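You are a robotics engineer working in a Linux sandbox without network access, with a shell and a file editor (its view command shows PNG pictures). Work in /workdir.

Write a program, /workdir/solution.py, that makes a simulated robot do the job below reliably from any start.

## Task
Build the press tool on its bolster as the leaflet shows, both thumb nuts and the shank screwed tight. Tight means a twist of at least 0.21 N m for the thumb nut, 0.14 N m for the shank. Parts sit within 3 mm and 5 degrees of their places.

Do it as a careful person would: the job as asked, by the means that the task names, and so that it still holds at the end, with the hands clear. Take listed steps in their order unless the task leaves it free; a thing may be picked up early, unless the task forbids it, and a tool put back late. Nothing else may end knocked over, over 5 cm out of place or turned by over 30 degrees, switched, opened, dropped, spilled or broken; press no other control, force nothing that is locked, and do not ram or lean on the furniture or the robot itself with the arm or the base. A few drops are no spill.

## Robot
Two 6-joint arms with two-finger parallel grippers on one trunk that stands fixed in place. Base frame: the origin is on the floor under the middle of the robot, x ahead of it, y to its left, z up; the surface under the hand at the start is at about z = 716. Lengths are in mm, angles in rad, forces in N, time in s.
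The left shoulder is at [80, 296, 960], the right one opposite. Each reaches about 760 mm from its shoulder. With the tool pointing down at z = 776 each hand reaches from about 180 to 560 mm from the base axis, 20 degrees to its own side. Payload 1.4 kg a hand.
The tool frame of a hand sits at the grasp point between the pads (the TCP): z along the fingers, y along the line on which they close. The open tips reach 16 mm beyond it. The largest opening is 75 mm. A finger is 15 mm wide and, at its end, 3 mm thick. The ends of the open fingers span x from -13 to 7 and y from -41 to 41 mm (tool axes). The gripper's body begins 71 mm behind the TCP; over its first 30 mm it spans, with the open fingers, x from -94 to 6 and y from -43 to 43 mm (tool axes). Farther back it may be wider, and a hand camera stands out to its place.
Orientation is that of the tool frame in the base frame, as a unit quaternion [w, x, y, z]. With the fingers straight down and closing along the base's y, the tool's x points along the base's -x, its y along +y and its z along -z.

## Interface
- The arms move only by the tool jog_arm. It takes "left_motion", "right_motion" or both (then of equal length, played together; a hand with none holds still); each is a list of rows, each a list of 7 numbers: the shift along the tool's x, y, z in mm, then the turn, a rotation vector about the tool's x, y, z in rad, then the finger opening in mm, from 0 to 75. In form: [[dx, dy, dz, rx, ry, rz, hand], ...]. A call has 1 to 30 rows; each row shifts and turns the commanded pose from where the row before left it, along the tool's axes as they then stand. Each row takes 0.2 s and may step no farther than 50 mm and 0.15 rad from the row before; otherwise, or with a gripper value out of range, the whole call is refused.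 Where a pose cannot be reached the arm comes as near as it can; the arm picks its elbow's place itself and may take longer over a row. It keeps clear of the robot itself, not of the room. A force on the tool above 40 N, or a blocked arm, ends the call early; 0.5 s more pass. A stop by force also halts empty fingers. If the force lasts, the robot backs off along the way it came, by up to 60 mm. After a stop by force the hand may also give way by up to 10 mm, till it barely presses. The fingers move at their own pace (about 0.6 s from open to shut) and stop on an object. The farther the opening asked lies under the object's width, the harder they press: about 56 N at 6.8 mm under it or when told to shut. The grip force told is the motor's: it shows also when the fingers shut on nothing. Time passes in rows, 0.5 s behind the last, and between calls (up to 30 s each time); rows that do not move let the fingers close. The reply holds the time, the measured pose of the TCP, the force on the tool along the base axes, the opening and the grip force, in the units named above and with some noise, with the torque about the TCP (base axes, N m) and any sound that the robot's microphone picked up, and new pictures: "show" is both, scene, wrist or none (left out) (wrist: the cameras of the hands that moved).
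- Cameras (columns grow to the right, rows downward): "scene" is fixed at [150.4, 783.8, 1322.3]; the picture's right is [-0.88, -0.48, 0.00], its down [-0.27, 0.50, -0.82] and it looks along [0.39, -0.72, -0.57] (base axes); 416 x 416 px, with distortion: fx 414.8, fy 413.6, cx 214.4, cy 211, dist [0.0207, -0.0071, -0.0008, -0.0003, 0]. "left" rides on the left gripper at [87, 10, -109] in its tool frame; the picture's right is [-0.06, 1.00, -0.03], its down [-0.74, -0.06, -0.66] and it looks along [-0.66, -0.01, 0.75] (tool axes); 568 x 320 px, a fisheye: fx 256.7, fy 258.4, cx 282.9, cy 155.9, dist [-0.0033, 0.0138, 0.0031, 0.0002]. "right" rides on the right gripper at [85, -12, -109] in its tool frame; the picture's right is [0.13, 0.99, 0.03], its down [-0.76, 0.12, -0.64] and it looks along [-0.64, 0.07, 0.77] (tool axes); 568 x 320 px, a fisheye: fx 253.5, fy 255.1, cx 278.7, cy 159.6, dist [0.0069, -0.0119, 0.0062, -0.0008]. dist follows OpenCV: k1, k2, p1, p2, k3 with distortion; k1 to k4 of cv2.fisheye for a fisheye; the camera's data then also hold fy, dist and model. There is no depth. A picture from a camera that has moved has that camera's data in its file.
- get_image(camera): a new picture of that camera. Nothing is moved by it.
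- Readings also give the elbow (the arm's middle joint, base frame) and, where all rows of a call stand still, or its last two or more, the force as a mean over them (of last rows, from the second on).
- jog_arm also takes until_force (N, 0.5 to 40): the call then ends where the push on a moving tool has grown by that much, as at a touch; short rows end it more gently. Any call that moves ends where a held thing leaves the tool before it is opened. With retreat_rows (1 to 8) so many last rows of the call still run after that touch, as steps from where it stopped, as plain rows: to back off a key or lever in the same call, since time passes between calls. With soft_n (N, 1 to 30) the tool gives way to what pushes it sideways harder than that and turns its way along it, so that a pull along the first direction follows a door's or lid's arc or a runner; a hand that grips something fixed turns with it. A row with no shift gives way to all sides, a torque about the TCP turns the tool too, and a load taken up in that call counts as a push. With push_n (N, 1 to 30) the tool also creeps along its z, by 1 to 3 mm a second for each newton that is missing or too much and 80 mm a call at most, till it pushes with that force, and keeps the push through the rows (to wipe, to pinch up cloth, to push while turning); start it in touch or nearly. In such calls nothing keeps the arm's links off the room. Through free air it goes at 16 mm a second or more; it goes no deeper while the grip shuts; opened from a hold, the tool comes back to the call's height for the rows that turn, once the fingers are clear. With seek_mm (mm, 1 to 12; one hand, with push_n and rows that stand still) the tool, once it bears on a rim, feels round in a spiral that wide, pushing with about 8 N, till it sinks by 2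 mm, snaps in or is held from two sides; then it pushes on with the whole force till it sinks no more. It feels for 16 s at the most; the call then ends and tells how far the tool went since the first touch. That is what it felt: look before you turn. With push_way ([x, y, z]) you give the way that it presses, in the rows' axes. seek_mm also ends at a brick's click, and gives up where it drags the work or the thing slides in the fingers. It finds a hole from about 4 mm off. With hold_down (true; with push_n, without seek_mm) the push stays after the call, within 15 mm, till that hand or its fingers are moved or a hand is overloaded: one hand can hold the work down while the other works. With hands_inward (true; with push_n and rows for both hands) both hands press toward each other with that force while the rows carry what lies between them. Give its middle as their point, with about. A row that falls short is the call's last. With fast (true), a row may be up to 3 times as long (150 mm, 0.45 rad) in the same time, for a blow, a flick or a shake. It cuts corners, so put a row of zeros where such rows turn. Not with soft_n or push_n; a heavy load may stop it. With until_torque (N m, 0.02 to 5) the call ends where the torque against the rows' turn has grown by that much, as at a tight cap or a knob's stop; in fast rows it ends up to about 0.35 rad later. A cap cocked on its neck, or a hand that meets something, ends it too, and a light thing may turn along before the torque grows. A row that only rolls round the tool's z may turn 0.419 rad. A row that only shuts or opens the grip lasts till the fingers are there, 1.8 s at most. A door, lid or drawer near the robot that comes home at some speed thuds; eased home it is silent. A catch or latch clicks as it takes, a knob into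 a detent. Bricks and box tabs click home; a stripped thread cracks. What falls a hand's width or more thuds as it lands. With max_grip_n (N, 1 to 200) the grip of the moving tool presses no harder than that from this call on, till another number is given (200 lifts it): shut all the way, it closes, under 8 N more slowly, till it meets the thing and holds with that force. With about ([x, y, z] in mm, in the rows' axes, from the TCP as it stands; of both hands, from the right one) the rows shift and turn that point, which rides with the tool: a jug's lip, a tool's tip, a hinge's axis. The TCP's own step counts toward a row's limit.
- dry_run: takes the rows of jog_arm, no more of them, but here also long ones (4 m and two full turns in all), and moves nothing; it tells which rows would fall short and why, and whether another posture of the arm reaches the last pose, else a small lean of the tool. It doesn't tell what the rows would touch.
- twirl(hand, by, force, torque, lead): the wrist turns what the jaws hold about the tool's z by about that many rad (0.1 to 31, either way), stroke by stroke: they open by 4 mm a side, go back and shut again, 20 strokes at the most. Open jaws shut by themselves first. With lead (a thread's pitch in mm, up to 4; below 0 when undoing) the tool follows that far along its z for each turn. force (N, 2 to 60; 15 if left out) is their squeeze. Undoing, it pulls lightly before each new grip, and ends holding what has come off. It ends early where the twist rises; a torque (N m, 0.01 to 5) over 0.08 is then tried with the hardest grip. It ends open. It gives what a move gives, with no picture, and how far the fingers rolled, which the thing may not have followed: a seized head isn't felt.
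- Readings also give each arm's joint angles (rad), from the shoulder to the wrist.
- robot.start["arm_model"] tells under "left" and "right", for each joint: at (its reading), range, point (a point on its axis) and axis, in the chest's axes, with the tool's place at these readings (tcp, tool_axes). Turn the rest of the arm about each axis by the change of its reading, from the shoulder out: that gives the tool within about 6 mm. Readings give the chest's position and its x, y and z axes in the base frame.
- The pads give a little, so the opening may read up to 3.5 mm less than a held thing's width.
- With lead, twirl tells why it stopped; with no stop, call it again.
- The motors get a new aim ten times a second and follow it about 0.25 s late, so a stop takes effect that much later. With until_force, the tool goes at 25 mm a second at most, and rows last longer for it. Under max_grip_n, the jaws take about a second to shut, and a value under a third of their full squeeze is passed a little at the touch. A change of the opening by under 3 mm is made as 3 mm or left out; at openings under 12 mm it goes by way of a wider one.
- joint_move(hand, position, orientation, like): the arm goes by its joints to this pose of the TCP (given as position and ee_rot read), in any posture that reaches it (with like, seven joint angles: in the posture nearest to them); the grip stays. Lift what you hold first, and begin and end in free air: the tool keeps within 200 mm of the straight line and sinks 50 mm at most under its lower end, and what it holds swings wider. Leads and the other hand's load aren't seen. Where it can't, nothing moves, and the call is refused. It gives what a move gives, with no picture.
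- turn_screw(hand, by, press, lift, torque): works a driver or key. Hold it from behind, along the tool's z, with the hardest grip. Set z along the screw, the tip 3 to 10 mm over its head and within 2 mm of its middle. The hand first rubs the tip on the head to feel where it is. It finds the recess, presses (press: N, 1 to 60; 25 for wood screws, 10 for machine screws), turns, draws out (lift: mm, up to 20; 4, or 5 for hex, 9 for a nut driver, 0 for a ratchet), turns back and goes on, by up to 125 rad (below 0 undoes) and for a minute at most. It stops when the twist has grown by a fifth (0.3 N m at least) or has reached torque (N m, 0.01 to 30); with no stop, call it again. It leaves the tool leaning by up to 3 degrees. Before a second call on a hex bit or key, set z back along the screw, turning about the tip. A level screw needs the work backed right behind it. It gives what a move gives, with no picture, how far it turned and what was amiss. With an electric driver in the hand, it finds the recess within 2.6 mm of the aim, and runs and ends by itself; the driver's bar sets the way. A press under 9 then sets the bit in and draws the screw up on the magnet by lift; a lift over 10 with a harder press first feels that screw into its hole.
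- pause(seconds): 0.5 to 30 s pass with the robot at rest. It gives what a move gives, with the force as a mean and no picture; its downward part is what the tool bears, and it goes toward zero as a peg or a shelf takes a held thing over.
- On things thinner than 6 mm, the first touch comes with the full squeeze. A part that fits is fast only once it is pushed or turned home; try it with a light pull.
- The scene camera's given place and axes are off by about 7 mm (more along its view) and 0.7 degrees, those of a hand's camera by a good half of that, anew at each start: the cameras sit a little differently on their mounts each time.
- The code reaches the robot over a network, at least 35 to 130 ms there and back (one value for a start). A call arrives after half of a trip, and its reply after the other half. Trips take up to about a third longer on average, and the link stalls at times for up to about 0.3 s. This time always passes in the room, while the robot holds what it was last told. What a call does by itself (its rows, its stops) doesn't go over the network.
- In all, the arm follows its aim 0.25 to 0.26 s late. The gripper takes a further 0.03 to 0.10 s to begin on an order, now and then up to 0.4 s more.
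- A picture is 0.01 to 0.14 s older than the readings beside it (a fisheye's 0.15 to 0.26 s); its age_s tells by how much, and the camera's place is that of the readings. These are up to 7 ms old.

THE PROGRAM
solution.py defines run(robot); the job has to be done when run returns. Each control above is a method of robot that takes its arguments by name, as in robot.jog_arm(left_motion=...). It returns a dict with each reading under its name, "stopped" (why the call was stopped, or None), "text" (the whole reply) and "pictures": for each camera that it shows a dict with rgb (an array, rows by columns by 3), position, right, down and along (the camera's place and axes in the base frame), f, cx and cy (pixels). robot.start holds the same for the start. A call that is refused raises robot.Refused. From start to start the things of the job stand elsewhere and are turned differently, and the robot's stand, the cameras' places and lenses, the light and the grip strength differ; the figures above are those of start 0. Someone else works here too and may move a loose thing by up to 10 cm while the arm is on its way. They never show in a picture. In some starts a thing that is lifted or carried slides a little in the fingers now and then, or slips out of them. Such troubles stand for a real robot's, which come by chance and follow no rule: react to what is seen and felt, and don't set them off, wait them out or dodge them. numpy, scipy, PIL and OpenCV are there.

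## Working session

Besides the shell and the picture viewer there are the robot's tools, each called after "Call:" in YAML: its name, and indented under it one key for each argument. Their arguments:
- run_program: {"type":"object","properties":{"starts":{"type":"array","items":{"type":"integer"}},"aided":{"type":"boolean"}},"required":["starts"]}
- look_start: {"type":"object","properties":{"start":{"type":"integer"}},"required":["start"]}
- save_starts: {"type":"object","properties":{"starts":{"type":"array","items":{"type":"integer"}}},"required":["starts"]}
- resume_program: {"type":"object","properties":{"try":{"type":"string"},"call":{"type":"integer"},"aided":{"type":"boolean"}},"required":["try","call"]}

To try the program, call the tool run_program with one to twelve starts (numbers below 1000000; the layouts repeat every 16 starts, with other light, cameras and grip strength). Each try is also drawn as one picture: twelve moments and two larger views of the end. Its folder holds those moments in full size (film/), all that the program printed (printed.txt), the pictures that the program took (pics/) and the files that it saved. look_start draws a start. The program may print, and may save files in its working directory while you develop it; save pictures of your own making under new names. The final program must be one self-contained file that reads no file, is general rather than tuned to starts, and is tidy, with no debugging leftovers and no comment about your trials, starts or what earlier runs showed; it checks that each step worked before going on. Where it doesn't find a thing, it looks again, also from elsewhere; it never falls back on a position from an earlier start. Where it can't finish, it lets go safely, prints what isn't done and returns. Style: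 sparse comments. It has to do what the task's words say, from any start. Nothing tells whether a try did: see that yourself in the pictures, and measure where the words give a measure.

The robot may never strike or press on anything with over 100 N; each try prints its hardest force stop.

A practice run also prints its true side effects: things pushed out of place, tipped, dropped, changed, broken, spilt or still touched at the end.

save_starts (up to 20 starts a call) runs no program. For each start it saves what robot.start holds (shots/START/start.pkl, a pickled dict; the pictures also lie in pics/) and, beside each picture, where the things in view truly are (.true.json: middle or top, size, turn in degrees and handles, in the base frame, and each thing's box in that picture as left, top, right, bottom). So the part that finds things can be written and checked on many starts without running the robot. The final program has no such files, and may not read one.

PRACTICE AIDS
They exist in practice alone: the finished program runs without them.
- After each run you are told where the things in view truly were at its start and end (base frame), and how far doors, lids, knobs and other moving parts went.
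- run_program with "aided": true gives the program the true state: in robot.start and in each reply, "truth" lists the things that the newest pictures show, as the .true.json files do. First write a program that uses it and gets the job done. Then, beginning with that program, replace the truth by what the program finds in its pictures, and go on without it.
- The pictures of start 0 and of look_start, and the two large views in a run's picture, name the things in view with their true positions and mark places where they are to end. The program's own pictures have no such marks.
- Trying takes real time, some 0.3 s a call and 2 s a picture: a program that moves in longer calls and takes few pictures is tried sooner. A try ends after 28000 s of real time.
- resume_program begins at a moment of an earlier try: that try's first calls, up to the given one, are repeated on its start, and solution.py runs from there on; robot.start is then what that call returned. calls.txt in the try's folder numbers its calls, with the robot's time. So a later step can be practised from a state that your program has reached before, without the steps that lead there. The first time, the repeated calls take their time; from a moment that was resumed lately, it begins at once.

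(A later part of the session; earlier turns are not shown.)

```bash
cd /workdir && cp src/* src_043/; cat src/g_arm.py src/h_plan.py
```

```text
# ---------------------------------------------------------------- moving an arm

ROW_SHIFT, ROW_TURN = 45.0, 0.142
APPROACH = np.array([1, 1, 1, -1, 1, 1])  # the way in which each joint comes to rest
IDLE = APPROACH * [0.6, 0.2, 0, 0.3, 0.5, 0.5]  # share of the friction that keeps the gears on one flank
RUN_UP = 0.013
BERTHS = {"other arm": 45, "body": 25}
SCATTER = np.array([1.2, 2.5, 4.5, 2.2, 1.5, 2.0]) * 1e-3

# A joint's lead by: friction, friction under weight, weight, load, and local errors forward and back.
LEAD_MEAN = np.array([[8.3, 9.2, 8, 14.4, 15.5, 15], [1.7, 1.95, 1.7, 1.7, 1.7, 1.7], [0, -0.55, -0.45, -1.3, -5, 0],
                      [1] * 6, [0] * 6, [0] * 6]).T
LEAD_SPREAD = np.array([[2.5] * 6, [0.3] * 6, [0.3, 0.3, 0.4, 3, 3, 1], [0.3] * 6,
                        [1, 3, 3, 2, 1.5, 1.5], [1, 6, 4, 2, 1.5, 1.5]]).T


def tool_axes(yaw, tilt=0.0, side=0.0):
    """Fingers down with the camera opposite yaw; tilt leans the fingertips toward yaw."""
    return rot(yaw * Z) @ rot(-tilt * Y) @ rot(side * X) @ np.diag([-1.0, 1, -1])


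class Arm(ArmModel):
    """Drives an arm by its joints, commanding each ahead of its goal by its friction and load."""

    def __init__(self, robot, side):
        super().__init__(side, robot.start)
        self.robot, self.sign = robot, 1 if side == "left" else -1
        self.command, self.synced = self.zero.copy(), True
        self.way = np.zeros(6)
        self.habit, self.habit_cov = LEAD_MEAN.copy(), LEAD_SPREAD[..., None] ** 2 * np.eye(6)
        self.held, self.grasp, self.load = None, np.eye(4), 0.0
        self.partner, self.parking = None, frame([200, 500 * self.sign, 230], tool_axes(0.9 * self.sign))
        self.berths = dict(BERTHS)
        self.read(robot.start)
        self.opening = min(self.gap, 75)

    def read(self, reply):
        q = np.array(reply[self.side + "_joint angles"])[JOINTS]
        told = frame(reply[self.side + "_position"] - BENCH_HEIGHT * Z, quat_matrix(reply[self.side + "_ee_rot"]))
        T, J, _ = self.chain(q)
        scale = np.array([10, 10, 10, 1e3, 1e3, 1e3])
        J = J * scale[:, None]
        self.q = q + solve(J.T @ J + 1e6 * np.eye(6), J.T @ (offset(T, told) * scale))
        self.gap = reply[self.side + "_finger_gap"]
        self.twist = reply[self.side + "_torque"][2]

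    @property
    def pose(self):
        return self.true_pose(self.q, self.command - self.q)

    @property
    def parked(self):
        return norm(offset(self.pose, self.parking)[:3]) < 60

    @property
    def slipped(self):
        return self.held and self.gap < self.held.shape.width - 3.5

    def rates(self):
        """How the held part, or else the tool, moves with each joint."""
        T, J, _ = self.chain(self.q)
        return np.vstack([J[:3] + cross(J[3:].T, T[:3, :3] @ self.grasp[:3, 3]).T, J[3:]])

    def rows_to(self, command, pace):
        step = offset(self.chain(self.command)[0], self.chain(command)[0]) / pace
        for count in itertools.count(2 + int(max(norm(step[:3]) / ROW_SHIFT, norm(step[3:]) / ROW_TURN))):
            poses = [self.chain(q)[0] for q in np.linspace(self.command, command, count)]
            steps = np.array([[*D[:3, 3], *rotvec(D)] for D in (inv(a) @ b for a, b in zip(poses, poses[1:]))])
            if norm(steps[:, :3]).max() < 49 * pace and norm(steps[:, 3:]).max() < 0.148 * pace:
                self.command = command
                return steps.tolist()

    def send(self, commands, rest=0, wait=0, **options):
        low = np.maximum(self.limits[0] + 0.01, [-9, -9, STRAIGHT_ELBOW + 0.12, -9, -9, -9])
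        pace, still = 2.2 if options.get("fast") else 1, [[0.0] * 6]
        steps = [step for command in commands for step in self.rows_to(command.clip(low, self.limits[1] - 0.01), pace)]
        rows = [step + [float(self.opening)] for step in still * wait + steps + still * rest]
        for k in range(0, len(rows), 30):
            reply = self.robot.jog_arm(**{self.side + "_motion": rows[k:k + 30]}, **options)
            self.read(reply)
            if reply["stopped"] or "out of reach" in reply["text"]:
                self.command, self.synced = self.q.copy(), False
                for arm, obstacle in itertools.product((self, self.partner), self.berths):
                    arm.berths[obstacle] += 6 * (obstacle in reply["text"])
                raise Trouble(f"the {self.side} arm was stopped: {reply['stopped'] or 'out of reach'}")

    def sync(self):
        """Eases the joints by an absolute command, which ends any drift of the rows. Needs free air."""
        command = self.q + self.lead(self.q, IDLE)
        T = self.chain(command)[0]
        half = rotvec(T) / 2
        try:
            self.read(self.robot.joint_move(hand=self.side, position=(T[:3, 3] + BENCH_HEIGHT * Z).tolist(),
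                                            orientation=[np.cos(norm(half)), *np.sin(norm(half)) * unit(half)],
                                            like=np.insert(command, 2, 0).tolist()))
            self.command, self.synced = command, True
        except self.robot.Refused:
            note("!! refused", sys.exc_info()[1])
            self.ease()

    def lead_terms(self, q, way):
        weight, load = self.weight(q), 1e3 * self.load * self.chain(q)[1][2] / STIFFNESS
        return 1e-3 * np.array([way, way * abs(weight), weight, load, (1 + way) / 2, (1 - way) / 2]).T

    def lead(self, q, way):
        """How far ahead to command joints that go this way (-1 to 1)."""
        return (self.habit * self.lead_terms(q, way)).sum(1)

    def learn(self, way, goal):
        """Kalman update of the leads from how far the joints came to rest from their goal."""
        terms = self.lead_terms(goal, way) * ((way != 0) | (abs(goal - self.q) > 2.5 * SCATTER))[:, None]
        spread = np.einsum("jab,jb->ja", self.habit_cov, terms)
        gain = spread / ((spread * terms).sum(1) + SCATTER ** 2)[:, None]
        self.habit += gain * (goal - self.q).clip(-5 * SCATTER, 5 * SCATTER)[:, None]
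        self.habit_cov -= gain[:, :, None] * spread[:, None]
        self.habit_cov[:, 4:, 4:] += 0.03 * LEAD_SPREAD[:, 4:, None] ** 2 * np.eye(2)

    def follow(self, path, rest=0, **options):
        commands = []
        for a, b in zip([self.q, *path], path):
            self.way = np.clip(self.way + (b - a) / 0.002, -1, 1)
            commands.append(b + self.lead(b, self.way))
        if norm(path[-1] - self.q) > 0.3:
            self.habit[:, 4:] = self.habit_cov[:, 4:] = self.habit_cov[:, :, 4:] = 0
            self.habit_cov[:, 4:, 4:] = LEAD_SPREAD[:, 4:, None] ** 2 * np.eye(2)
        self.send(commands, rest, **options)

    def line(self, A, B, step):
        """Joint angles along the straight way from pose A to pose B."""
        move = offset(A, B)
        shares = np.linspace(0, 1, int(max(norm(move[:3]), 150 * norm(move[3:])) / step) + 2)[1:]
        return [self.solve(nudged(A, t * move[:3], t * move[3:])) for t in shares]

    def ease(self):
        self.send([self.q + self.lead(self.q, IDLE)])

    def trim(self, need):
        """Turns some joints by small angles, each with a run-up so that it slides to its goal."""
        moving, goal = need != 0, self.q + need
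        back = APPROACH * np.minimum(APPROACH * need - RUN_UP, 0) * moving
        start = self.q + back
        commands = [start + self.lead(start, np.where(back, -APPROACH, IDLE))] * 2 * int(back.any())
        if back[1]:
            self.send(commands[:1])
            self.learn(np.sign(back), start)
            commands, goal[1] = [], max(goal[1], self.q[1])
        lead = self.lead(goal, np.where(moving, APPROACH, IDLE))
        commands += [0.3 * start + 0.7 * goal + lead] + [goal + lead] * 3
        self.way = np.where(moving, APPROACH, self.way)
        self.send(commands + [goal + self.lead(goal, IDLE)])
        self.learn(APPROACH * moving, goal)
        note("    trim", (need * 1e3).round(), "left", ((goal - self.q) * 1e3).round())

    def reach(self, T, within, above=0.0, tries=6, turn=0.015):
        """Brings the tool to T, judged at the held part's foot; with above, to where a dip ends at T.

        The tolerance widens with the tries. Returns how far above or beside T something stops it, if anything does.
        """
        habit, gaps = (self.habit.copy(), self.habit_cov.copy()), [np.zeros(2)] * 2
        for attempt in range(2 * tries + 1):
            rates, weigh = self.rates(), np.diag(1 / np.array([*within, 0.018, 0.018, turn]))
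            miss = offset(self.pose @ self.grasp, T @ self.grasp) + above * rates[:, 1] / rates[2, 1]
            gaps.append(np.array([-miss[2], norm(miss[:2])]))
            if any(np.min(gaps[-3:], 0) > np.maximum([1.25 * within[2] + 1.5, within[0] + 4], [0.6, 0.7] * gaps[-3])):
                self.habit, self.habit_cov = habit
                note("!! held up", np.array(gaps[2:])[:, 0], np.array(gaps[2:])[:, 1])
                return max(gaps[-1])
            if above:
                weigh[:2, 2] = -weigh[:2, :2] @ rates[:2, 1] / rates[2, 1]
            miss, rates = weigh @ miss, weigh @ rates
            note("    reach", attempt, miss[:3] * within, miss[3:], norm(miss))
            if norm(miss) < max(1.25, 2.3 * attempt / tries) or attempt == 2 * tries:
                return 0.0
            choices = []
            for joints in np.array(list(itertools.product((0, 1), repeat=6)))[1:]:
                used = rates * joints
                need = solve(used.T @ used + 50 * np.eye(6), used.T @ miss)
                choices.append((norm(miss - rates @ need) ** 2 + ((used * SCATTER) ** 2).sum(), need * joints))
            self.trim(min(choices, key=lambda choice: choice[0])[1].clip(-0.12, 0.12))

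    def dip(self, depth, force):
        """Lowers the tool by the shoulder alone, whose path friction cannot bend, and then presses."""
        rates, held = self.rates(), self.command.copy()
        shoulder = np.eye(6)[1]
        held[1] = (self.q + self.lead(self.q, APPROACH))[1]
        commands = [held - shoulder * d / rates[2, 1] for d in np.linspace(2, depth + 2, 2 + int(depth / 4))]
        self.send(commands + [commands[-1] - share * force * rates[2] / STIFFNESS for share in (0, 0.6, 1)])

    def grip(self, opening):
        self.opening = min(opening, 75)
        self.send([], 1, max_grip_n=200)

    def picture(self):
        return self.robot.get_image(camera=self.side)["pictures"][self.side]

    def shoot(self):
        other, T = self.partner, self.partner.pose
        other_hand = [solid.at(T) for solid in other.hand(other.gap) + other.camera if not other.parked]
        return Shot(self.picture(), self, self.q, self.command - self.q, self.gap, other_hand)


# ---------------------------------------------------------------- planning

PAD = np.array([-1.5, 0, TIP - 7])
TIPS = np.array(FINGER[0][:4])
TRUNK_MIDDLE, TRUNK_HALF, SHOULDER_POST = 100 * Z, np.array([148, 423, 28]), np.array([43, 290])
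PITCHES = np.radians(np.arange(-174, 181, 6))
GRASP_AXES = np.array([[tool_axes(turn, pitch) for turn in np.arange(24) * np.pi / 12] for pitch in PITCHES])
FLIP = rot(np.pi * Y)


def trunk_room(arm, q):
    """How far an arm stays outside the berth that the robot gives its own body."""
    balls = arm.balls(q)
    post = np.column_stack([norm((balls - arm.base)[:, :2]), balls[:, 2]]) - SHOULDER_POST
    gaps = np.minimum(norm((abs(balls - TRUNK_MIDDLE) - TRUNK_HALF).clip(0)), norm(post.clip(0)))
    return (gaps - BALL_RADII.clip(15))[len(LINK_BALLS):].min() - arm.berths["body"]


def apart(arm, q, other_q):
    """How far an arm stays outside the berth that the robot gives the other."""
    gaps = norm(arm.balls(q)[:, None] - arm.partner.balls(other_q)) - BALL_RADII - BALL_RADII[:, None]
    return gaps.min() - arm.berths["other arm"]


def clearance(bench, arm, T, gap, part=None, pose=None):
    """How far the hand at T stays from the parts, the leaflet and the trunk.

    The fingers may go down to the bench and onto the given part, which is taken to be at pose.
    """
    near = [p.skin for p in bench.parts if p is not part and norm(p.centre - T[:3, 3]) < 330]
    points = carry(inv(T), np.vstack(near + [-1e3 * Z]))
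    own = points[:0] if part is None else carry(inv(T) @ pose, part.shape.skin)
    room = trunk_room(arm, arm.postures(T))
    for k, solid in enumerate(arm.hand(gap) + arm.camera):
        spare = 0 if k in (0, 3) else 3
        close = points if k in (0, 1, 3, 4) else np.vstack([points, own])
        close = close[norm(close - solid.centre) < solid.radius + 30]
        outer = carry(T, solid.points)
        room = min(room, solid.distance(close).min(initial=30) - spare, outer[:, 2].min() - spare if spare else 30,
                   bench.leaflet.distance(outer).min() - 3)
    return room


def links_room(bench, arm, q):
    """How far the forearm and the wrist stay from the parts."""
    points = np.vstack([p.skin for p in bench.parts] + [-1e3 * Z])
    return (norm(arm.balls(q)[:, None] - points).min(1) - BALL_RADII)[:len(LINK_BALLS)].min()


def travel_room(bench, arm, q):
    """How far the hand and what it holds stay from everything around."""
    T = arm.true_pose(q)
    rooms = [carry(T, TIP * Z)[2], clearance(bench, arm, T, max(arm.gap, arm.opening), arm.held, T @ arm.grasp)]
    if arm.held:
        held = arm.held.at(nudged(T @ arm.grasp, -arm.held.shape.sag * Z))
        rooms += [held.skin[:, 2].min(), bench.leaflet.distance(held.skin).min()]
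        rooms += [held.gap_to(p) for p in bench.parts if p is not arm.held]
    return min(rooms)


def detour(arm, T, lift):
    """The shift that lifts the tool from T, and takes it round the trunk where that is near."""
    shift = lift * Z
    while shift[0] < lift - 12 and trunk_room(arm, arm.postures(nudged(T, shift))) < 0:
        shift += 3 * X
    return shift


def raised(arm, q, height):
    """Joint angles with the tool lifted to a height, and drawn in if it has to be."""
    T = arm.true_pose(q)
    shift, inward = detour(arm, T, max(0, height - T[2, 3])), unit((arm.base - T[:3, 3]) * [1, 1, 0])
    for back in range(0, 150, 5):
        up = q + arm.postures(nudged(T, shift + back * inward)) - arm.postures(T)
        if up[2] > min(q[2], 0.6) - 0.01:
            break
    return up.clip(arm.limits[0] + 0.04, arm.limits[1] - 0.04)


def route(bench, arm, goal):
    """The lowest free way to the goal's joint angles: up, across, slowing, and down."""
    low, high = sorted([arm.pose[2, 3], arm.true_pose(goal)[2, 3]])
    allowance = 16 - min(0, apart(arm, arm.q, arm.partner.q))
    best = 3, None
    for level in np.arange(low, high + 190, 20):
        up, down = ([raised(arm, q, z) for z in np.arange(level, arm.true_pose(q)[2, 3] + 1, -25)] + [q]
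                    for q in (arm.q, goal))
        length = abs((down[0] - up[0]) * [500, 330, 330, 200, 200, 130]).max() + 1
        across = np.linspace(up[0], down[0], int(length / 16) + 2)
        room = allowance + min(apart(arm, q, arm.partner.q) for q in [*up, *across[::2], *down])
< truncated lines 292-299 >
    if best[1] is None:
        raise Trouble("there is no free way")
    return best[1]


def lookout(bench, arm, part, work):
    """A tool pose from which an arm gets a side view of the part in the other hand, clear of that one's work."""
    worker, hand, foot = arm.partner, arm.partner.pose, part.T[:3, 3] - part.shape.sag * Z
    solids = [s.at(hand) for s in worker.hand(worker.gap) + worker.camera]
    solids += [s for p in bench.parts if p is not part and norm(p.centre - foot) < 300 for s in p.solids]
    marks = np.vstack([part.skin[part.shape.skin[:, 2] < 15] - down * Z for down in (0, 12 + part.shape.sag)])
    costs, poses = [], []
    for turn, slope in itertools.product(np.linspace(-1.2, 1.2, 17), (0.35, 0.5, 0.7)):
        bearing = heading(foot - arm.base) + turn
        way = rot(bearing * Z) @ rot(slope * Y) @ X
        hidden = np.any([solid.hides(foot - 220 * way, marks) for solid in solids], 0).mean()
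        sideways = min(abs(way @ hand[:3, 1]), 0.75)
        for distance, aside, tilt in itertools.product((175, 200, 230, 270, 330), (-0.7, -0.5, 0.5, 0.7), (0.8, 1.05)):
            R = tool_axes(bearing + aside, tilt - slope)
            poses.append(frame(foot - distance * way - R @ arm.mount[:3, 3], R))
            costs.append(distance / 100 + 4 * hidden - 2.5 * sideways + abs(aside) + 0.3 * abs(turn))
    postures = arm.postures(np.array(poses))
    for berth, k in itertools.product((8, 0), np.argsort(costs)):
        if (arm.leeway(postures[k]) > 0.12 and min(apart(arm, postures[k], q) for q in work) > berth
                and poses[k][2, 3] > 45 and clearance(bench, arm, poses[k], 0) > 20
                and min(apart(arm, q, worker.q) for q in np.linspace(arm.q, postures[k], 12)[1:]) > 0):
            note("  lookout", berth, costs[k], min(costs), poses[k][:3, 3], (poses[k] @ arm.mount)[:3, 3] - foot)
            return poses[k]


class Seat:
    """A pose for a part, on the bench or on a body of other parts.

    mouths are the heights above it at which the part has to find an opening;
    from the height slack it slides home by itself; force is the most that it is pushed with;
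    stir tells that it has to shove loose plates into line on its way.
    """

    def __init__(self, pose, body=(), mouths=(), slack=0.0, force=4.0, stir=False, cost=0.0):
        self.pose, self.body, self.mouths, self.slack = pose, body, mouths, slack
        self.force, self.stir, self.cost = force, stir, cost
        self.homings, self.doubt = 0, 0.8

    @property
    def T(self):
        return self.body[0].T @ self.pose if self.body else self.pose

    def holds(self, part):
        """Whether the part is home; the more often it was pressed there, the less a picture counts against that."""
        miss = inv(self.T) @ part.T
        return norm(miss[:2, 3]) < 4 and -12 < miss[2, 3] < np.clip(1.6 + self.homings, 2.6, 4.6) and miss[2, 2] > 0.99


def pinches(axes, spots):
    """Tool poses with these axes that have the pads at the spots, or as low as the bench allows."""
    poses = np.tile(np.eye(4), (*axes.shape[:2], 1, 1))
    poses[..., :3, :3], poses[..., :3, 3] = axes, spots - axes @ PAD
    poses[..., 2, 3] = np.maximum(poses[..., 2, 3], 1.3 - (axes[..., 2, :] @ TIPS.T).min(-1))
    return poses


def square_grasps(shape, T):
    """Tool poses for a part at T, by the hand's pitch against the part and its turn about the part's axis."""
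    bottom, top = shape.rounds[0, 3:] if shape.round else shape.blocks[0, 2:]
    axes = GRASP_AXES if shape.round and abs(T[2, 2]) > 0.8 else GRASP_AXES[:, ::12]
    end = np.where(np.cos(PITCHES) > -0.01, 1, -1)[:, None]
    overhang = (end[..., None] * axes[..., 2, :] @ (PAD - TIPS).T).max(-1)
    flanged = shape.rounds[:, 2].max(initial=0) > shape.width
    depth = np.minimum(min(0.42 * (top - bottom), 30), top - bottom - (4 if flanged else 1.5) - overhang)
    return pinches(T[:3, :3] @ axes, carry(T, (np.where(end > 0, top, bottom) - end * depth)[..., None] * Z))


def rough_grasps(shape, T):
    """Tool poses that take a plate or a lying part aslant or by its ends: only good for moving it on the bench."""
    yaws = heading(T[:3, 2 * shape.round]) + np.array((-0.55, -0.3, 0.3, 0.55) + (1.2, 1.57, 1.94) * shape.round)
    axes = np.array([[tool_axes(yaw + turn, tilt) for turn in (0, np.pi)]
                     for yaw in yaws for tilt in np.linspace(-0.9, 0.9, 13)])
    middle = carry(T, (shape.height if shape.round else shape.blocks[0, 3]) / 2 * Z)
    return pinches(axes.reshape(-1, 2 - shape.round, 3, 3), middle)


def span(shape, tool):
    """How wide a part is between the fingers of a tool that has this pose against it."""
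    points = carry(inv(tool), shape.skin)
    between = FINGERS[1][0].distance(points * [1, 0, 1]) < 1
    return 2 * abs(points[between, 1]).max(initial=shape.width / 2)


Stop = namedtuple("Stop", "arm part seat square tool opening lift")


class Station:
    """What it costs each arm to hold a part at a seat, for each of the square or the rough grasps."""

    def __init__(self, bench, arms, part, seat, square=True):
        self.bench, self.arms, self.part, self.seat, self.square = bench, arms, part, seat, square
        self.poses = (square_grasps if square else rough_grasps)(part.shape, seat.T)
        tilt = np.arccos(-self.poses[..., 2, 2].clip(-1, 1))
        costs = []
        for arm in arms:
            q = arm.postures(self.poses)
            lifted = arm.postures(frame(max(28, 14 + part.shape.sag + max(seat.mouths, default=0)) * Z) @ self.poses)
            leeway = np.minimum(arm.leeway(q), arm.leeway(lifted))
            eyes = (self.poses @ arm.mount)[..., :3, 3]
            mouth = carry(seat.T, (max(seat.mouths, default=0) + 2) * Z)
            blind = np.any([solid.hides(mouth, eyes) for p in seat.body for solid in p.solids], 0)
            cost = (0.5 * tilt + (1 + 2 * bool(seat.mouths)) * tilt ** 2 + 1.5 * blind
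                    + 3 * (0.3 - leeway).clip(0) + 1.5 * (1.25 - q[..., 2]).clip(0)
                    + 0.05 * abs(q[..., 5]) + 0.5 * (-self.poses[..., 2, 0]).clip(None, 0) ** 2)
            low = (self.poses[..., 2, :3] @ np.vstack([s.points for s in arm.housing + arm.camera]).T).min(-1)
            costs.append(np.where((leeway > 0.06) & (low + self.poses[..., 2, 3] > 4), cost + seat.cost, np.inf))
        self.by_turn = np.array(costs)
        self.costs = self.by_turn.min(-1)
        self.checked = {}

    def check(self, k, grasp):
        """Settles the cost for one arm and grasp, with the room that the hand has."""
        arm, part, best, choice = self.arms[k], self.part, np.inf, None
        for turn in np.argsort(self.by_turn[k, grasp]):
            tool = inv(self.seat.T) @ self.poses[grasp, turn]
            width = span(part.shape, tool)
            for opening, lift in itertools.product(np.minimum([width + 16, width + 9], 75), {0, self.seat.slack}):
                cost = self.by_turn[k, grasp, turn] + 0.043 * (width + 16 - opening) + 0.6 * (lift > 0)
                if cost < best and opening > width + 6:
                    T = nudged(self.seat.T, lift * Z)
                    room = min(clearance(self.bench, arm, T @ tool, gap, part, T) for gap in (opening, width))
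                    cost += 0.12 * max(0, 8 - room) + 0.6 * max(0, 3 - room) if room > 1 else np.inf
                    if cost < best:
                        best, choice = cost, Stop(arm, part, self.seat, self.square, tool, opening, lift)
        self.costs[k, grasp], self.checked[k, grasp] = best, choice

    def as_held(self):
        """If a hand has the part already, leaves only the grasp that it has."""
        for k, arm in enumerate(self.arms):
            if arm.held is self.part:
                use = k, abs(wrap(PITCHES - np.arctan2(-arm.grasp[0, 2], -arm.grasp[2, 2]))).argmin()
                self.costs[:] = np.inf
                self.costs[use], self.checked[use] = 0.0, None
        return self


def cheapest_way(stations, sources, limit=40.0):
    """The first two stops on the best way from one of the first stations to the last, if there is one."""
    while True:
        costs = np.array([station.costs.ravel() for station in stations])
        legs = costs[:, None] + costs + 2.0
        total, before, _ = dijkstra(legs.min(-1), indices=range(sources), min_only=True, return_predecessors=True)
        if total[-1] > limit:
            return []
        way, grasps = [len(stations) - 1], stations[0].costs.shape[1]
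        while way[0] >= sources:
            way.insert(0, before[way[0]])
        uses = [(stations[n], divmod(legs[a, b].argmin(), grasps)) for a, b in zip(way, way[1:]) for n in (a, b)]
        if all(use in station.checked for station, use in uses):
            note("  way", total[-1], [(s.seat.T[:3, 3].round(), u[0], round(np.degrees(PITCHES[u[1]])) if s.square else "r%d" % u[1], round(s.costs[u], 2)) for s, u in uses])
            return [station.checked[use] for station, use in uses[:2]]
        for station, use in uses:
            if use not in station.checked:
                station.check(*use)


def relays(bench, part):
    """Seats where a part can wait for another grip: free patches of bench, a hole in the rack, or its top."""
    taken = (bench.margin < 45) | (bench.leaflet.distance(CELLS) < 40) | (CELLS[..., 0] < 190)
    for solid in (solid for other in bench.parts if other is not part for solid in other.solids):
        hull = cv2.convexHull(((solid.points - CELLS[0, 0]) / CELL)[:, [1, 0]].round().astype(np.int32))
        taken = cv2.fillConvexPoly(taken.astype(np.uint8), hull, 1) > 0
    free = (ndimage.distance_transform_edt(~taken) * CELL).clip(0, 45)
    shape, seats = part.shape, []
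    for rest in shape.rests[:1 + (shape.round and part.T[2, 2] < 0.8)]:
        on_end = shape.round and rest[2, 2] > 0.8
        wobbly = on_end and shape.height > 3 * shape.rounds[:, 2].min()
        for yaw in np.arange(0, 0.1 if on_end else np.pi * (1 + shape.round), np.pi / 6):
            T = frame(R=rot(yaw * Z)) @ rest
            footprint = np.zeros((71, 71), np.uint8)
            footprint[tuple((carry(T, shape.skin)[:, :2] / CELL + 35).round().astype(int).T)] = 1
            room = cv2.erode(free.astype(np.float32), footprint)
            for y in (-260, -110, 0, 110, 260):
                merit = room - 0.15 * norm(CELLS - [330, y, 0]) - 99 * (room < 14)
                cell = np.unravel_index(merit.argmax(), merit.shape)
                if room[cell] >= 14:
                    seats.append(Seat(frame(CELLS[cell]) @ T, cost=0.5 * wobbly + 0.01 * (45 - room[cell])))
    for rack in bench.named("rack") * (not shape.round):
        if all(rack.gap_to(p) > 3 for p in bench.parts if p not in (rack, part)):
            seats += [Seat(frame(rack.shape.height * Z, rot(k * np.pi / 8 * Z)), [rack], cost=0.5) for k in range(8)]
    return seats + [Seat(pose, [rack], [depth]) for rack, pose, depth in bench.holes(shape)]


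def plan(bench, arms, part, goal, starts=None):
    """Where to take a part, and where to put it next, on its way to the goal."""
    station = partial(Station, bench, arms, part)
    sources, last = [station(seat).as_held() for seat in starts or [Seat(part.T)]], station(goal)
    if len(part.solids) == 1 and part.T[2, 2] < 0.8 and not any(arm.held for arm in arms):
        sources += [station(Seat(source.seat.T @ frame(part.shape.height * Z, FLIP))) for source in sources]
    return (cheapest_way(sources + [last], len(sources), 6.0)
            or cheapest_way(sources + [station(seat) for seat in relays(bench, part)] + [last], len(sources)))


def plan_aside(bench, arms, part, square=True):
    """Where to take a part, and where to leave it handy."""
    seats = [seat for seat in relays(bench, part) if square or abs(seat.T[2, 2] - part.T[2, 2]) < 0.5]
    stations = [Station(bench, arms, part, seat, square) for seat in seats + [Seat(part.T)]]
    stations[-1].as_held()
    return seats and cheapest_way(stations, len(seats))[::-1]


Drag = namedtuple("Drag", "arm part tool shift")


def plan_drag(bench, arms, arm, part, goal):
    """How shut fingers, laid flat on a far part, can draw it within reach; or a move that first clears their way."""
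    def blockers(T):
        def room(scene):
            return min(min(clearance(scene, arm, pose, 0), links_room(scene, arm, q), 8)
                       for pose, q in zip(poses, postures))

        poses = np.array([nudged(T, share * shift + lift * Z) for share in np.linspace(0, 1, 4) for lift in (0, 20)])
        postures = arm.postures(poses)
        if arm.leeway(postures).min() > 0.06 and room(bench.only(fixed)) > 1:
            return [p for p in others if p not in fixed and room(bench.only([p])) < room(bench.only([]))]

    out, others = (part.centre - arm.base) * [1, 1, 0], [p for p in bench.parts if p is not part]
    fixed, ends = bench.built + bench.named("rack"), []
    for swerve in (0, -0.3, 0.3):
        for length in np.arange(16, norm(out) - 560, 8):
            end = part.at(nudged(part.T, -length * rot(swerve * Z) @ unit(out)))
            if min(map(end.gap_to, others)) < 16:
                break
            ends.append(Seat(end.T, cost=abs(swerve) + 0.01 * length))
    stops = ends and plan(bench.only(fixed + [part]), arms, part, goal, ends)
    if stops:
        shift = part.at(stops[0].seat.T).centre - part.centre
        rim = max(part.skin, key=lambda point: point @ (3 * Z - unit(shift)))
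        rim = part.centre * [1, 1, 0] + (rim - part.centre) @ unit(shift) * unit(shift) + rim[2] * Z
        axes = [tool_axes(heading(out), tilt) @ rot(roll * Z)
                for tilt in np.arange(0.7, 1.35, 0.02) for roll in (-1.5, 1.5)]
        poses = [frame(rim + 4 * Z - (TIP - 4) * R[:, 2], R) for R in axes]
        ways = [(T, blockers(T)) for T in poses]
        note("  drags", shift, [None if b is None else len(b) for _, b in ways])
        for T, blocking in sorted((way for way in ways if way[1] is not None), key=lambda way: len(way[1]))[:1]:
            return plan_aside(bench, arms, blocking[0]) if blocking else Drag(arm, part, inv(part.T) @ T, shift)


def next_moves(bench, arms, part, goal):
    """Moves that get a part nearer to its goal, the best first; a neighbour may have to make way."""
    neighbours = sorted((p for p in bench.parts if p is not part and bench.loose(p)), key=part.gap_to)
    for other in neighbours:
        if other.lying and part.gap_to(other) < 1.5:
            yield plan_aside(bench, arms, other) or plan_aside(bench, arms, other, square=False)
    yield plan(bench, arms, part, goal)
    for other in [part] + [p for p in neighbours if part.gap_to(p) < 60]:
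        yield plan_aside(bench, arms, other)
        if other.lying or not other.shape.round:
            yield plan_aside(bench, arms, other, square=False)
    for arm in sorted(arms, key=lambda arm: norm(part.centre - arm.base)):
        yield plan_drag(bench, arms, arm, part, goal)
```

```bash
cd /workdir && cat src/i_hand.py
```

```text
# ---------------------------------------------------------------- handling a part

SLIPS = corners(np.arange(-8, 8.1), [0], np.arange(-7, 7.1))
AIMS = corners(*[np.arange(-4, 4.1, 0.2)] * 2, [0]).reshape(41, 41, 3)
PLAY = corners(*[np.arange(-2.5, 2.6, 0.5)] * 2, [0])
STRAYS = corners(np.arange(-8, 8.1), np.arange(-8, 8.1), np.arange(-4, 4.1))
WIGGLE = np.array([12, 20, 16, 22, 22, 18]) * 1e-3


class Lost(Trouble):
    """A part is not where it was thought to be."""

    def __init__(self, part):
        super().__init__(f"the {part.name} is not where it was")
        self.part = part


class Hold:
    """A part in an arm's fingers. It may slide and pitch between the pads, so both cameras watch it."""

    def __init__(self, bench, arm):
        self.bench, self.arm, self.part = bench, arm, arm.held
        self.spin, self.slid, self.misses = np.eye(4), 0, 0

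    def track(self, shots, hint=0.0):
        """Finds the part between the pads; hint is how much lower than thought a touch suggests it to be."""
        share, T = self.match(shots, hint, 1.0)
        if share < 0.68 and shots[1:] and self.misses:
            better, afresh = self.match(shots, hint, 0.1)
            note("  afresh", share, better, offset(T, afresh) * [1, 1, 1, 1e3, 1e3, 1e3])
            T = afresh if better > share + 0.1 else T
        self.part.put(T)
        self.arm.grasp = inv(shots[0].tool) @ T

    def match(self, shots, hint, faith):
        """How well the part fits the pictures, and in what pose; faith is the weight of its last known place."""
        part, others = self.part, [p for p in self.bench.parts if p is not self.part]
        tool, G = shots[0].tool, self.arm.grasp
        part.put(tool @ frame(G[:3, 3] * [1, 0, 1], tool_axes(0, np.arctan2(-G[0, 2], -G[2, 2])).T))
        down = -tool[2, :3] * [1, 0, 1]
        slips = SLIPS + (hint / 2 * down).round()
        surprises = slips - 0.75 * np.outer((slips @ down).clip(*sorted((0, hint))), down)
        pad, shifts = tool @ frame(PAD), slips @ tool[:3, :3].T
        lever = norm(carry(inv(pad), part.skin)[:, ::2]).max()
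        pitches = np.arange(-int(0.4 * lever), int(0.4 * lever) + 1) / lever
        turns = [nudged(np.eye(4), turn=pitch * tool[:3, 1], about=pad[:3, 3]) for pitch in pitches]
        depth = 1.0 if shots[1:] else 0.01
        odds = (-faith * np.log1p(norm(surprises / [1, 1, depth ** 3]) ** 2)
                - 1.5 * np.log1p((pitches[:, None] / 0.02) ** 2))
        for shot, lines in zip(shots, (part.rims, part.outline)):
            points, tangents = lines(shot, others)
            plain = shot.without_edges([p.outline(shot, self.bench.parts) for p in others if p.gap_to(part) < 40])
            odds += [plain.agreement(carry(T, points), tangents @ T[:3, :3].T, shifts) for T in turns]
            odds -= len(points) * (0.015 * faith * norm(surprises) + 0.008 * lever * abs(pitches)[:, None])
        i, j = np.unravel_index(odds.argmax(), odds.shape)
        part.put(frame(shifts[j]) @ turns[i] @ part.T)
        spread = [0.2 + 0.5 * depth, 0.3, 0.7 * depth,
                  0.004, (0.1 + 0.6 * depth) / lever, 0.008 * (not part.shape.round)]
        _, share = DEV.fit = fit_pose([part], shots, others, spread, pad, (2, 1.5, 1.2))
        note("  track", slips[j, ::2], round(pitches[i] * 1e3), DEV.fit[0][:6] * [1, 1, 1, 1e3, 1e3, 1e3], DEV.fit[1])
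        return share, part.T

    def slide(self, shots, hint, most):
        """Looks whether the part has slid a long way down, as it can while it is carried, or only seemed to."""
        part, tool = self.part, shots[0].tool
        part.put(tool @ self.arm.grasp)
        others = [p for p in self.bench.parts if p is not part]
        near = [p for p in others if p.gap_to(part) < 60]
        plains = [shot.without_edges([p.outline(shot, others) for p in near]) for shot in shots]
        drops, down = np.arange(-2 - self.slid, most), tool[:3, :3] @ (-tool[2, :3] * [1, 0, 1])
        shifts = corners(range(-3, 4), (-1, 0, 1), [0]) @ np.array([cross(down, tool[:3, 1]), tool[:3, 1], down])
        likely = (abs(drops) < 4) | (abs(drops - hint) < 2) | (drops + self.slid < 4)
        merits = np.outer(7.0 * likely, np.ones(len(shifts)))
        for (k, drop), view in itertools.product(enumerate(drops), plains):
            lowered = part.at(nudged(part.T, drop * down))
            points, tangents = lowered.outline(view, others)
            lengths = norm(cross(tangents, unit(points - view.eye)))
            merits[k] += view.agreement(points, tangents, shifts, lengths) - 0.2 * lengths.sum()
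            merits[k] += 40 * lowered.tint(view, others)
        drop = drops[merits.max(1).argmax()]
        note("  slide", hint, drop, merits[abs(drops) >= 4].max() - merits[abs(drops) < 4].max())
        if abs(drop) >= 4:
            self.arm.grasp, self.slid = inv(tool) @ nudged(part.T, drop * down), max(0, self.slid + drop)

    def steady(self, own, other, body):
        """Corrects the hand's pose by where the other camera sees the part, as a plate blocks the view of its own."""
        def moved(points, way, x):
            return carry(np.linalg.matrix_power(nudged(np.eye(4), stray + x[:3], x[3:], part.centre), way), points)

        def outlines(x):
            return [(view, moved(points, way, x), tangents, partial(moved, points, way))
                    for view, (points, tangents), way in ((own, around, -1), (other, held, 1))]

        part, parts = self.part, self.bench.parts
        around, held = joint_outline(body, own, parts), part.outline(other, parts)
        merits = own.without_edges([part.outline(own, parts)]).agreement(*around, -STRAYS)
        merits += other.without_edges([joint_outline(body, other, parts)]).agreement(*held, STRAYS)
        stray = STRAYS[np.argmax(merits - (1 + 0.012 * len(held[0])) * norm(STRAYS))]
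        stray = stray * (norm(stray) > 1.5)
        x, share = fit_outlines(outlines, 1.5 * WOBBLE, (2, 1.5, 1.2))
        note("  steady", stray, x * [1, 1, 1, 1e3, 1e3, 1e3], share, len(around[0]), len(held[0]))
        if share > 0.55 and (stray.any() or len(around[0]) < 100):
            own.move(nudged(np.eye(4), stray + x[:3], x[3:], part.centre))
            self.track([own, other])

    def check(self):
        if self.arm.slipped:
            raise Trouble(f"the {self.part.name} slipped from the fingers")

    def foot(self, seat):
        """Where the part is against its seat."""
        return (self.arm.pose @ self.arm.grasp)[:3, 3] - seat.T[:3, 3]

    def height(self, seat):
        """How far the part's highest end is above its seat."""
        ends = np.outer([-1, 1], np.max(self.part.shape.bores[:, 0], initial=0) * X)
        return carry(inv(seat.T) @ self.arm.pose @ self.arm.grasp, ends)[:, 2].max()

    def engaged(self, seat):
        foot = self.foot(seat)
        return norm(foot[:2]) < 3.5 and foot[2] < max(seat.mouths, default=0) - 1.5

    def tool(self, seat, shift):
        return nudged(seat.T @ self.spin, shift) @ inv(self.arm.grasp)

    def sight(self, seat, hint=0.0):
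        self.check()
        shots = watch(self.bench, self.arm, seat.body)
        clear = self.foot(seat)[2] > max(seat.mouths) + 9
        if clear or self.slid >= 4:
            self.slide(shots, hint, 36 if clear else 4)
        self.track(shots, 0.0 if clear else hint)
        if shots[1:] and not self.part.shape.round:
            self.steady(*shots, seat.body)
        note("  SIGHT", self.foot(seat), offset(seat.T @ self.spin, self.arm.pose @ self.arm.grasp)[3:] * 1e3)
        dump("sight", (shots, self.bench.parts, self.part, seat))

    def put(self, stop):
        arm, seat = self.arm, stop.seat
        engaged, top = self.engaged(seat), max(seat.mouths, default=0)
        wanted = inv(seat.T) @ arm.pose if engaged else stop.tool
        across = (wanted @ arm.grasp)[:3, 1]
        yaw = heading(across) - np.pi / 2 if self.part.shape.round else np.pi * (across[1] < 0)
        self.spin = frame(R=rot(yaw * Z))
        if not engaged:
            withdraw(arm, 30)
            travel(self.bench, arm, self.tool(seat, (top + 14 + self.part.shape.sag) * Z))
            look(self.bench, arm)
        self.check()
        if seat.mouths:
            post = lookout(self.bench, arm.partner, self.part, [arm.q, arm.postures(self.tool(seat, 0 * Z))])
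            if post is not None:
                arm.partner.opening = 0
                travel(self.bench, arm.partner, post)
                look(self.bench, arm.partner)
            self.insert(seat, stop.lift)
            seat.homings += stop.lift == 0
            self.part.put(nudged(seat.T, max(0, self.foot(seat)[2]) * (stop.lift == 0) * Z))
        else:
            arm.reach(self.tool(seat, 4 * Z), (3, 3, 2.5))
            self.lower(seat, 0, seat.force)
            self.part.put(nudged(seat.T, self.foot(seat) * [1, 1, 0]))
        self.check()
        release(arm, min(stop.opening, arm.gap + 12))

    def insert(self, seat, goal):
        """Brings the part down to a height over its seat, backing off and starting afresh where it jams."""
        self.sight(seat)
        for force, back in [(6, 0), (12, 0), (18, 3), (18, 3), (18, max(seat.mouths) + 8)] * 2:
            self.enter(seat)
            height = self.lower(seat, goal, min(force, seat.force))
            if height > goal + 1.2:
                self.sight(seat, min((height - level for level in (0, *seat.mouths)), key=abs).clip(-7, 7))
            if self.height(seat) < goal + max(1.2 if force < seat.force else 2.4, seat.slack / 3):
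                return
            if back:
                withdraw(self.arm, back if back < 8 else back - height)
        raise Trouble(f"the {self.part.name} jams")

    def enter(self, seat):
        """Pecks at the likeliest spot that is left until the part has dropped into each opening."""
        arm, odds = self.arm, {mouth: (1 + norm(AIMS / seat.doubt) ** 2) ** -2 for mouth in seat.mouths}
        turn = 0.03 if self.part.shape.round else 0.004
        for _ in range(9 + 4 * len(seat.mouths)):
            mouth = next((mouth for mouth in seat.mouths if self.height(seat) > mouth - 2), None)
            if mouth is None:
                return
            aim = AIMS.reshape(-1, 3)[blur(odds[mouth], 2.5).argmax()] + mouth * Z
            if arm.reach(self.tool(seat, aim), (2, 2, 2), above=6, tries=4):
                above = self.foot(seat)[2] - seat.mouths[0]
                withdraw(arm, 0 if above < -2 and self.engaged(seat) else 15 - min(above, 0))
                self.sight(seat, max(above, 0))
                continue
            self.sight(seat)
            if arm.reach(self.tool(seat, aim), (0.5, 0.5, 3.5), above=5.5, tries=5, turn=turn):
                continue
            arm.dip(max(0, self.foot(seat)[2] - mouth), 2.5)
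            foot = self.foot(seat) - mouth * Z
            self.sight(seat, max(foot[2], 0))
            if -2 < self.height(seat) - mouth < -0.5:
                self.lower(seat, mouth - 4, 4)
                self.sight(seat)
            note("PECK", self.part.name, _, aim[:2], foot, self.foot(seat)[:2], self.height(seat) - mouth)
            if self.height(seat) > mouth - 2:
                odds[mouth] *= 1 - 0.6 * np.exp(-(norm(AIMS - foot * [1, 1, 0]) / 0.9) ** 2)
                self.misses += 1
        seat.doubt *= 2
        raise Trouble(f"the {self.part.name} does not go in")

    def lower(self, seat, goal, most):
        """Guides the part down to a height over its seat, pressing and wiggling where it sticks."""
        arm, force = self.arm, 0.0
        height = self.foot(seat)[2]
        while height > goal:
            start, end = (self.tool(seat, z * Z) for z in (height, max(goal - 2, height - (8 if force else 20))))
            path = arm.line(start, end, 2.5)
            way = np.tanh((path[-1] - arm.solve(start)) / 0.003)
            path += path[-1:] * (1 if not force else 14 if seat.stir else 5)
            beats = np.arange(len(path))[::-1, None] * (force > 0)
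            stir = np.sin(2.6 * (beats // 2) + [0, np.pi / 2, 0]) * [1, 1, 0] * (beats > 1) * (force / 2 + 2)
            push = (stir - force / 2 * Z if seat.stir else -force * Z) @ arm.rates()[:3] / STIFFNESS
            push = push / max(1, abs(push).max() / 0.3) + WIGGLE * np.sin(beats * [1.6, 1.9, 1.4, 1.5, 1.3, 1.7])
            arm.send([q + arm.lead(q, way) + extra for q, extra in zip(path, push)])
            before, height = height, self.foot(seat)[2]
            note("  lower", force, self.foot(seat), offset(seat.T @ self.spin, arm.pose @ arm.grasp)[3:] * 1e3, felt(arm)[0])
            if before - height < (1.5 if force else 4):
                if force >= most or force and height < goal + 1.2:
                    break
                force = min(force + 6, most)
        return height


def look(bench, arm, slack=1.0):
    """A registered picture; it is taken again if the arm seems to have crept."""
    for _ in range(2):
        shot, expected = arm.shoot(), arm.bias.copy()
        if arm.held:
            arm.held.put(shot.tool @ arm.grasp)
        if norm((bench.register(shot, slack).wobble - expected) / WOBBLE) < 8:
            break
        note("!! again", shot.wobble / WOBBLE)
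        arm.send([], 3)
    if arm.held:
        arm.held.put(shot.tool @ arm.grasp)
    return shot


def watch(bench, arm, body):
    """Pictures of a body of parts, lined up with its first, from an arm and from the other unless that is parked."""
    shots = [look(bench, viewer, 1.5) for viewer in [arm] + [arm.partner] * (not arm.partner.parked)]
    base, whole = body[0], bench.group(body[0])
    shares = [bench.align(shot, whole, 1.5 * WOBBLE) for shot in shots]
    if max(shares) < 0.45 and bench.settle(whole, shots, 16) < 0.4:
        raise Lost(whole[0])
    if base is not whole[0]:
        riders = [p for p in whole if p.centre[2] > base.T[2, 3] - 1 and p is not base]
        shift = best_shift([base, *riders], shots, bench.parts, 6, 1)[1]
        move_all([base, *riders], frame(shift * (norm(shift) > 1.5)))
        before = base.T
        DEV.fit = fit_pose([base], shots, bench.parts, [0.7, 0.7, 0.3, 0.002, 0.002, 0.008])
        move_all(riders, base.T @ inv(before))
        note("  base", shift[:2], DEV.fit[0][:6] * [1, 1, 1, 1e3, 1e3, 1e3], DEV.fit[1])
    return [shot for shot, share in zip(shots, shares)
            if max(bench.align(shot, [base], WOBBLE), share) > 0.45 or shot.arm is arm]


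def height_left(bench, arm, part, seat, least):
    """Looks how far a part that was let go still stands above its seat; least is how clearly it has to show."""
    expected = (part.T - seat.T)[2, 3]
    shots = watch(bench, arm, seat.body)
    plains = [shot.without_edges([p.outline(shot, bench.parts) for p in seat.body if p is not part]) for shot in shots]
    heights, play = np.arange(-2, max(seat.mouths) + 1.5, 0.5), PLAY if shots[1:] else np.zeros((1, 3))
    merits = -2.5 * np.log1p(((heights[:, None] - expected) / 1.5) ** 2) - 0.8 * norm(play) ** 2
    for (k, height), view in itertools.product(enumerate(heights), plains):
        part.put(nudged(seat.T, height * Z))
        merits[k] += view.agreement(*part.rims(view, bench.parts), play) + part.ending(view, bench.parts, play)
        merits[k] += 15 * part.tint(view, bench.parts)
    i, j = np.unravel_index(merits.argmax(), merits.shape)
    leans = len(shots) > 1 and not len(part.shape.bores)
    part.put(nudged(seat.T, heights[i] * Z + play[j] * (not leans), leans * cross(Z, play[j]) / part.shape.height))
    DEV.fit = fit_pose([part], shots, bench.parts, [0.5] * 3 + [0.004 + 0.012 * leans] * 2 + [0.006], reaches=(2, 1.5, 1.2))
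    note("SEEN", part.name, expected, heights[i], play[j, :2], merits.max(), merits[abs(heights - heights[i]) > 2.5].max(), best_shift([part], plains, bench.parts, 0.5, 0.5)[0], offset(seat.T, part.T)[:3], DEV.fit[1])
    dump("seen", (shots, bench.parts, part, seat))
    if best_shift([part], plains, bench.parts, 0.5, 0.5)[0] < least:
        raise Lost(part)
    return (part.T - seat.T)[2, 3]


def travel(bench, arm, T):
    """Takes the tool to T. Where room is short there, it lines up above before it comes down."""
    arm.bias[:] = 0
    goal = arm.solve(T)
    lifted = (raised(arm, goal, T[2, 3] + z) for z in range(0, 100, 8))
    above = next((q for q in lifted if travel_room(bench, arm, q) > 11), goal)
    start = arm.true_pose(above)
    arm.follow(route(bench, arm, above))
    arm.sync()
    if start[2, 3] > T[2, 3] + 4:
        note("  lined up", start[2, 3] - T[2, 3])
        look(bench, arm)
        arm.reach(start, (2, 2, 5), tries=3, turn=0.03)
        arm.follow(arm.line(start, T, 6))


def park(bench, arm):
    if not arm.parked:
        travel(bench, arm, arm.parking)


def make_room(bench, arm):
    """Parks the other arm; this one goes first if it is in the way."""
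    try:
        park(bench, arm.partner)
    except Trouble:
        arm.partner.sync()
        park(bench, arm)
        park(bench, arm.partner)


def withdraw(arm, height):
    arm.follow([raised(arm, arm.q, arm.pose[2, 3] + z) for z in np.linspace(0, height, int(height / 7) + 2)[1:]], 1)


def release(arm, opening):
    covered = arm.held.skin[:, 2].max() - carry(arm.pose, TIP * Z)[2] if arm.held else 30
    arm.load = 0.0
    arm.ease()
    arm.grip(opening)
    arm.held, arm.grasp = None, np.eye(4)
    withdraw(arm, 14 + max(0, covered))


def confirm(bench, part, shot):
    """Updates a part's place from a close picture, or raises Lost."""
    note("  was", setattr(DEV, "before", part.T) or part.centre)
    radius, least, weight = (4, 0.08, 1) if part.shape.round else (12, 0.35, 2.2)
    if len(shot.knots) < 5:
        bench.align(shot, bench.group(part), [2, 2, 1.5, 0, 0, 0])
    share = bench.settle(bench.group(part), [shot], radius)
    evidence = bench.evidence(part, [shot])
    note("  confirm", offset(DEV.before, part.T)[[0, 1, 5]] * [1, 1, 1e3], share, evidence)
    dump("confirm", (shot, bench.parts, part))
    if evidence is not None and min(weight * evidence, share - 0.2) < least * 0.5 ** bench.doubts(part):
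        raise Lost(part)


def drag(bench, arm, part, tool, shift):
    """Draws a part along under the fingertips; it has to be looked for afterwards."""
    make_room(bench, arm)
    arm.opening = 0
    travel(bench, arm, nudged(part.T @ tool, 20 * Z))
    confirm(bench, part, look(bench, arm))
    T = part.T @ tool
    arm.reach(nudged(T, 4 * Z), (2, 2, 3), turn=0.05)
    note("DRAG", offset(T, arm.pose)[:3], felt(arm)[0], true_of(arm, part))
    arm.load = -2.0
    arm.follow(arm.line(nudged(T, 4 * Z), T, 2), 2)
    note("DRAG", offset(T, arm.pose)[:3], felt(arm)[0], true_of(arm, part))
    arm.follow(arm.line(T, nudged(T, shift), 4), 1)
    note("DRAG", offset(T, arm.pose)[:3], felt(arm)[0], true_of(arm, part), shift)
    arm.load = 0.0
    withdraw(arm, 30)
    part.put(nudged(part.T, shift))
    bench.forget(part)


def pick(bench, stop):
    arm, part = stop.arm, stop.part
    part.put(stop.seat.T)
    T = part.T @ stop.tool
    hover = detour(arm, T, 14 + max(0, part.solids[0].points[:, 2].max() - carry(T, TIP * Z)[2]))
    make_room(bench, arm)
    arm.opening = stop.opening
    travel(bench, arm, nudged(T, hover))
    confirm(bench, part, look(bench, arm))
    T = part.T @ stop.tool
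    arm.reach(nudged(T, hover - 4 * Z), (2.5, 2.5, 5), tries=3, turn=0.03)
    arm.follow(arm.line(nudged(T, hover - 4 * Z), nudged(T, 5 * Z), 6))
    if arm.reach(T, (1.4, 1.4, 1.0), turn=0.03) > 5:
        withdraw(arm, hover[2])
        raise Trouble(f"the fingers do not get down to the {part.name}")
    arm.grip(0)
    note("GRIP", part.name, arm.gap - part.shape.width, offset(T, arm.pose)[:3])
    if not part.shape.width - 2.5 < arm.gap < (span(part.shape, stop.tool) + 1.2 if stop.square else 75):
        release(arm, max(arm.gap + 8, stop.opening))
        raise Lost(part)
    shot = look(bench, arm)
    if not stop.square:
        bench.settle([part], [shot], 8, np.linspace(-0.6, 0.6, 25))
    arm.held, arm.grasp, arm.load = part, inv(shot.tool) @ part.T, part.shape.weight
    if stop.square:
        Hold(bench, arm).track([shot])
    dump("grip", (shot, bench.parts, part))
```

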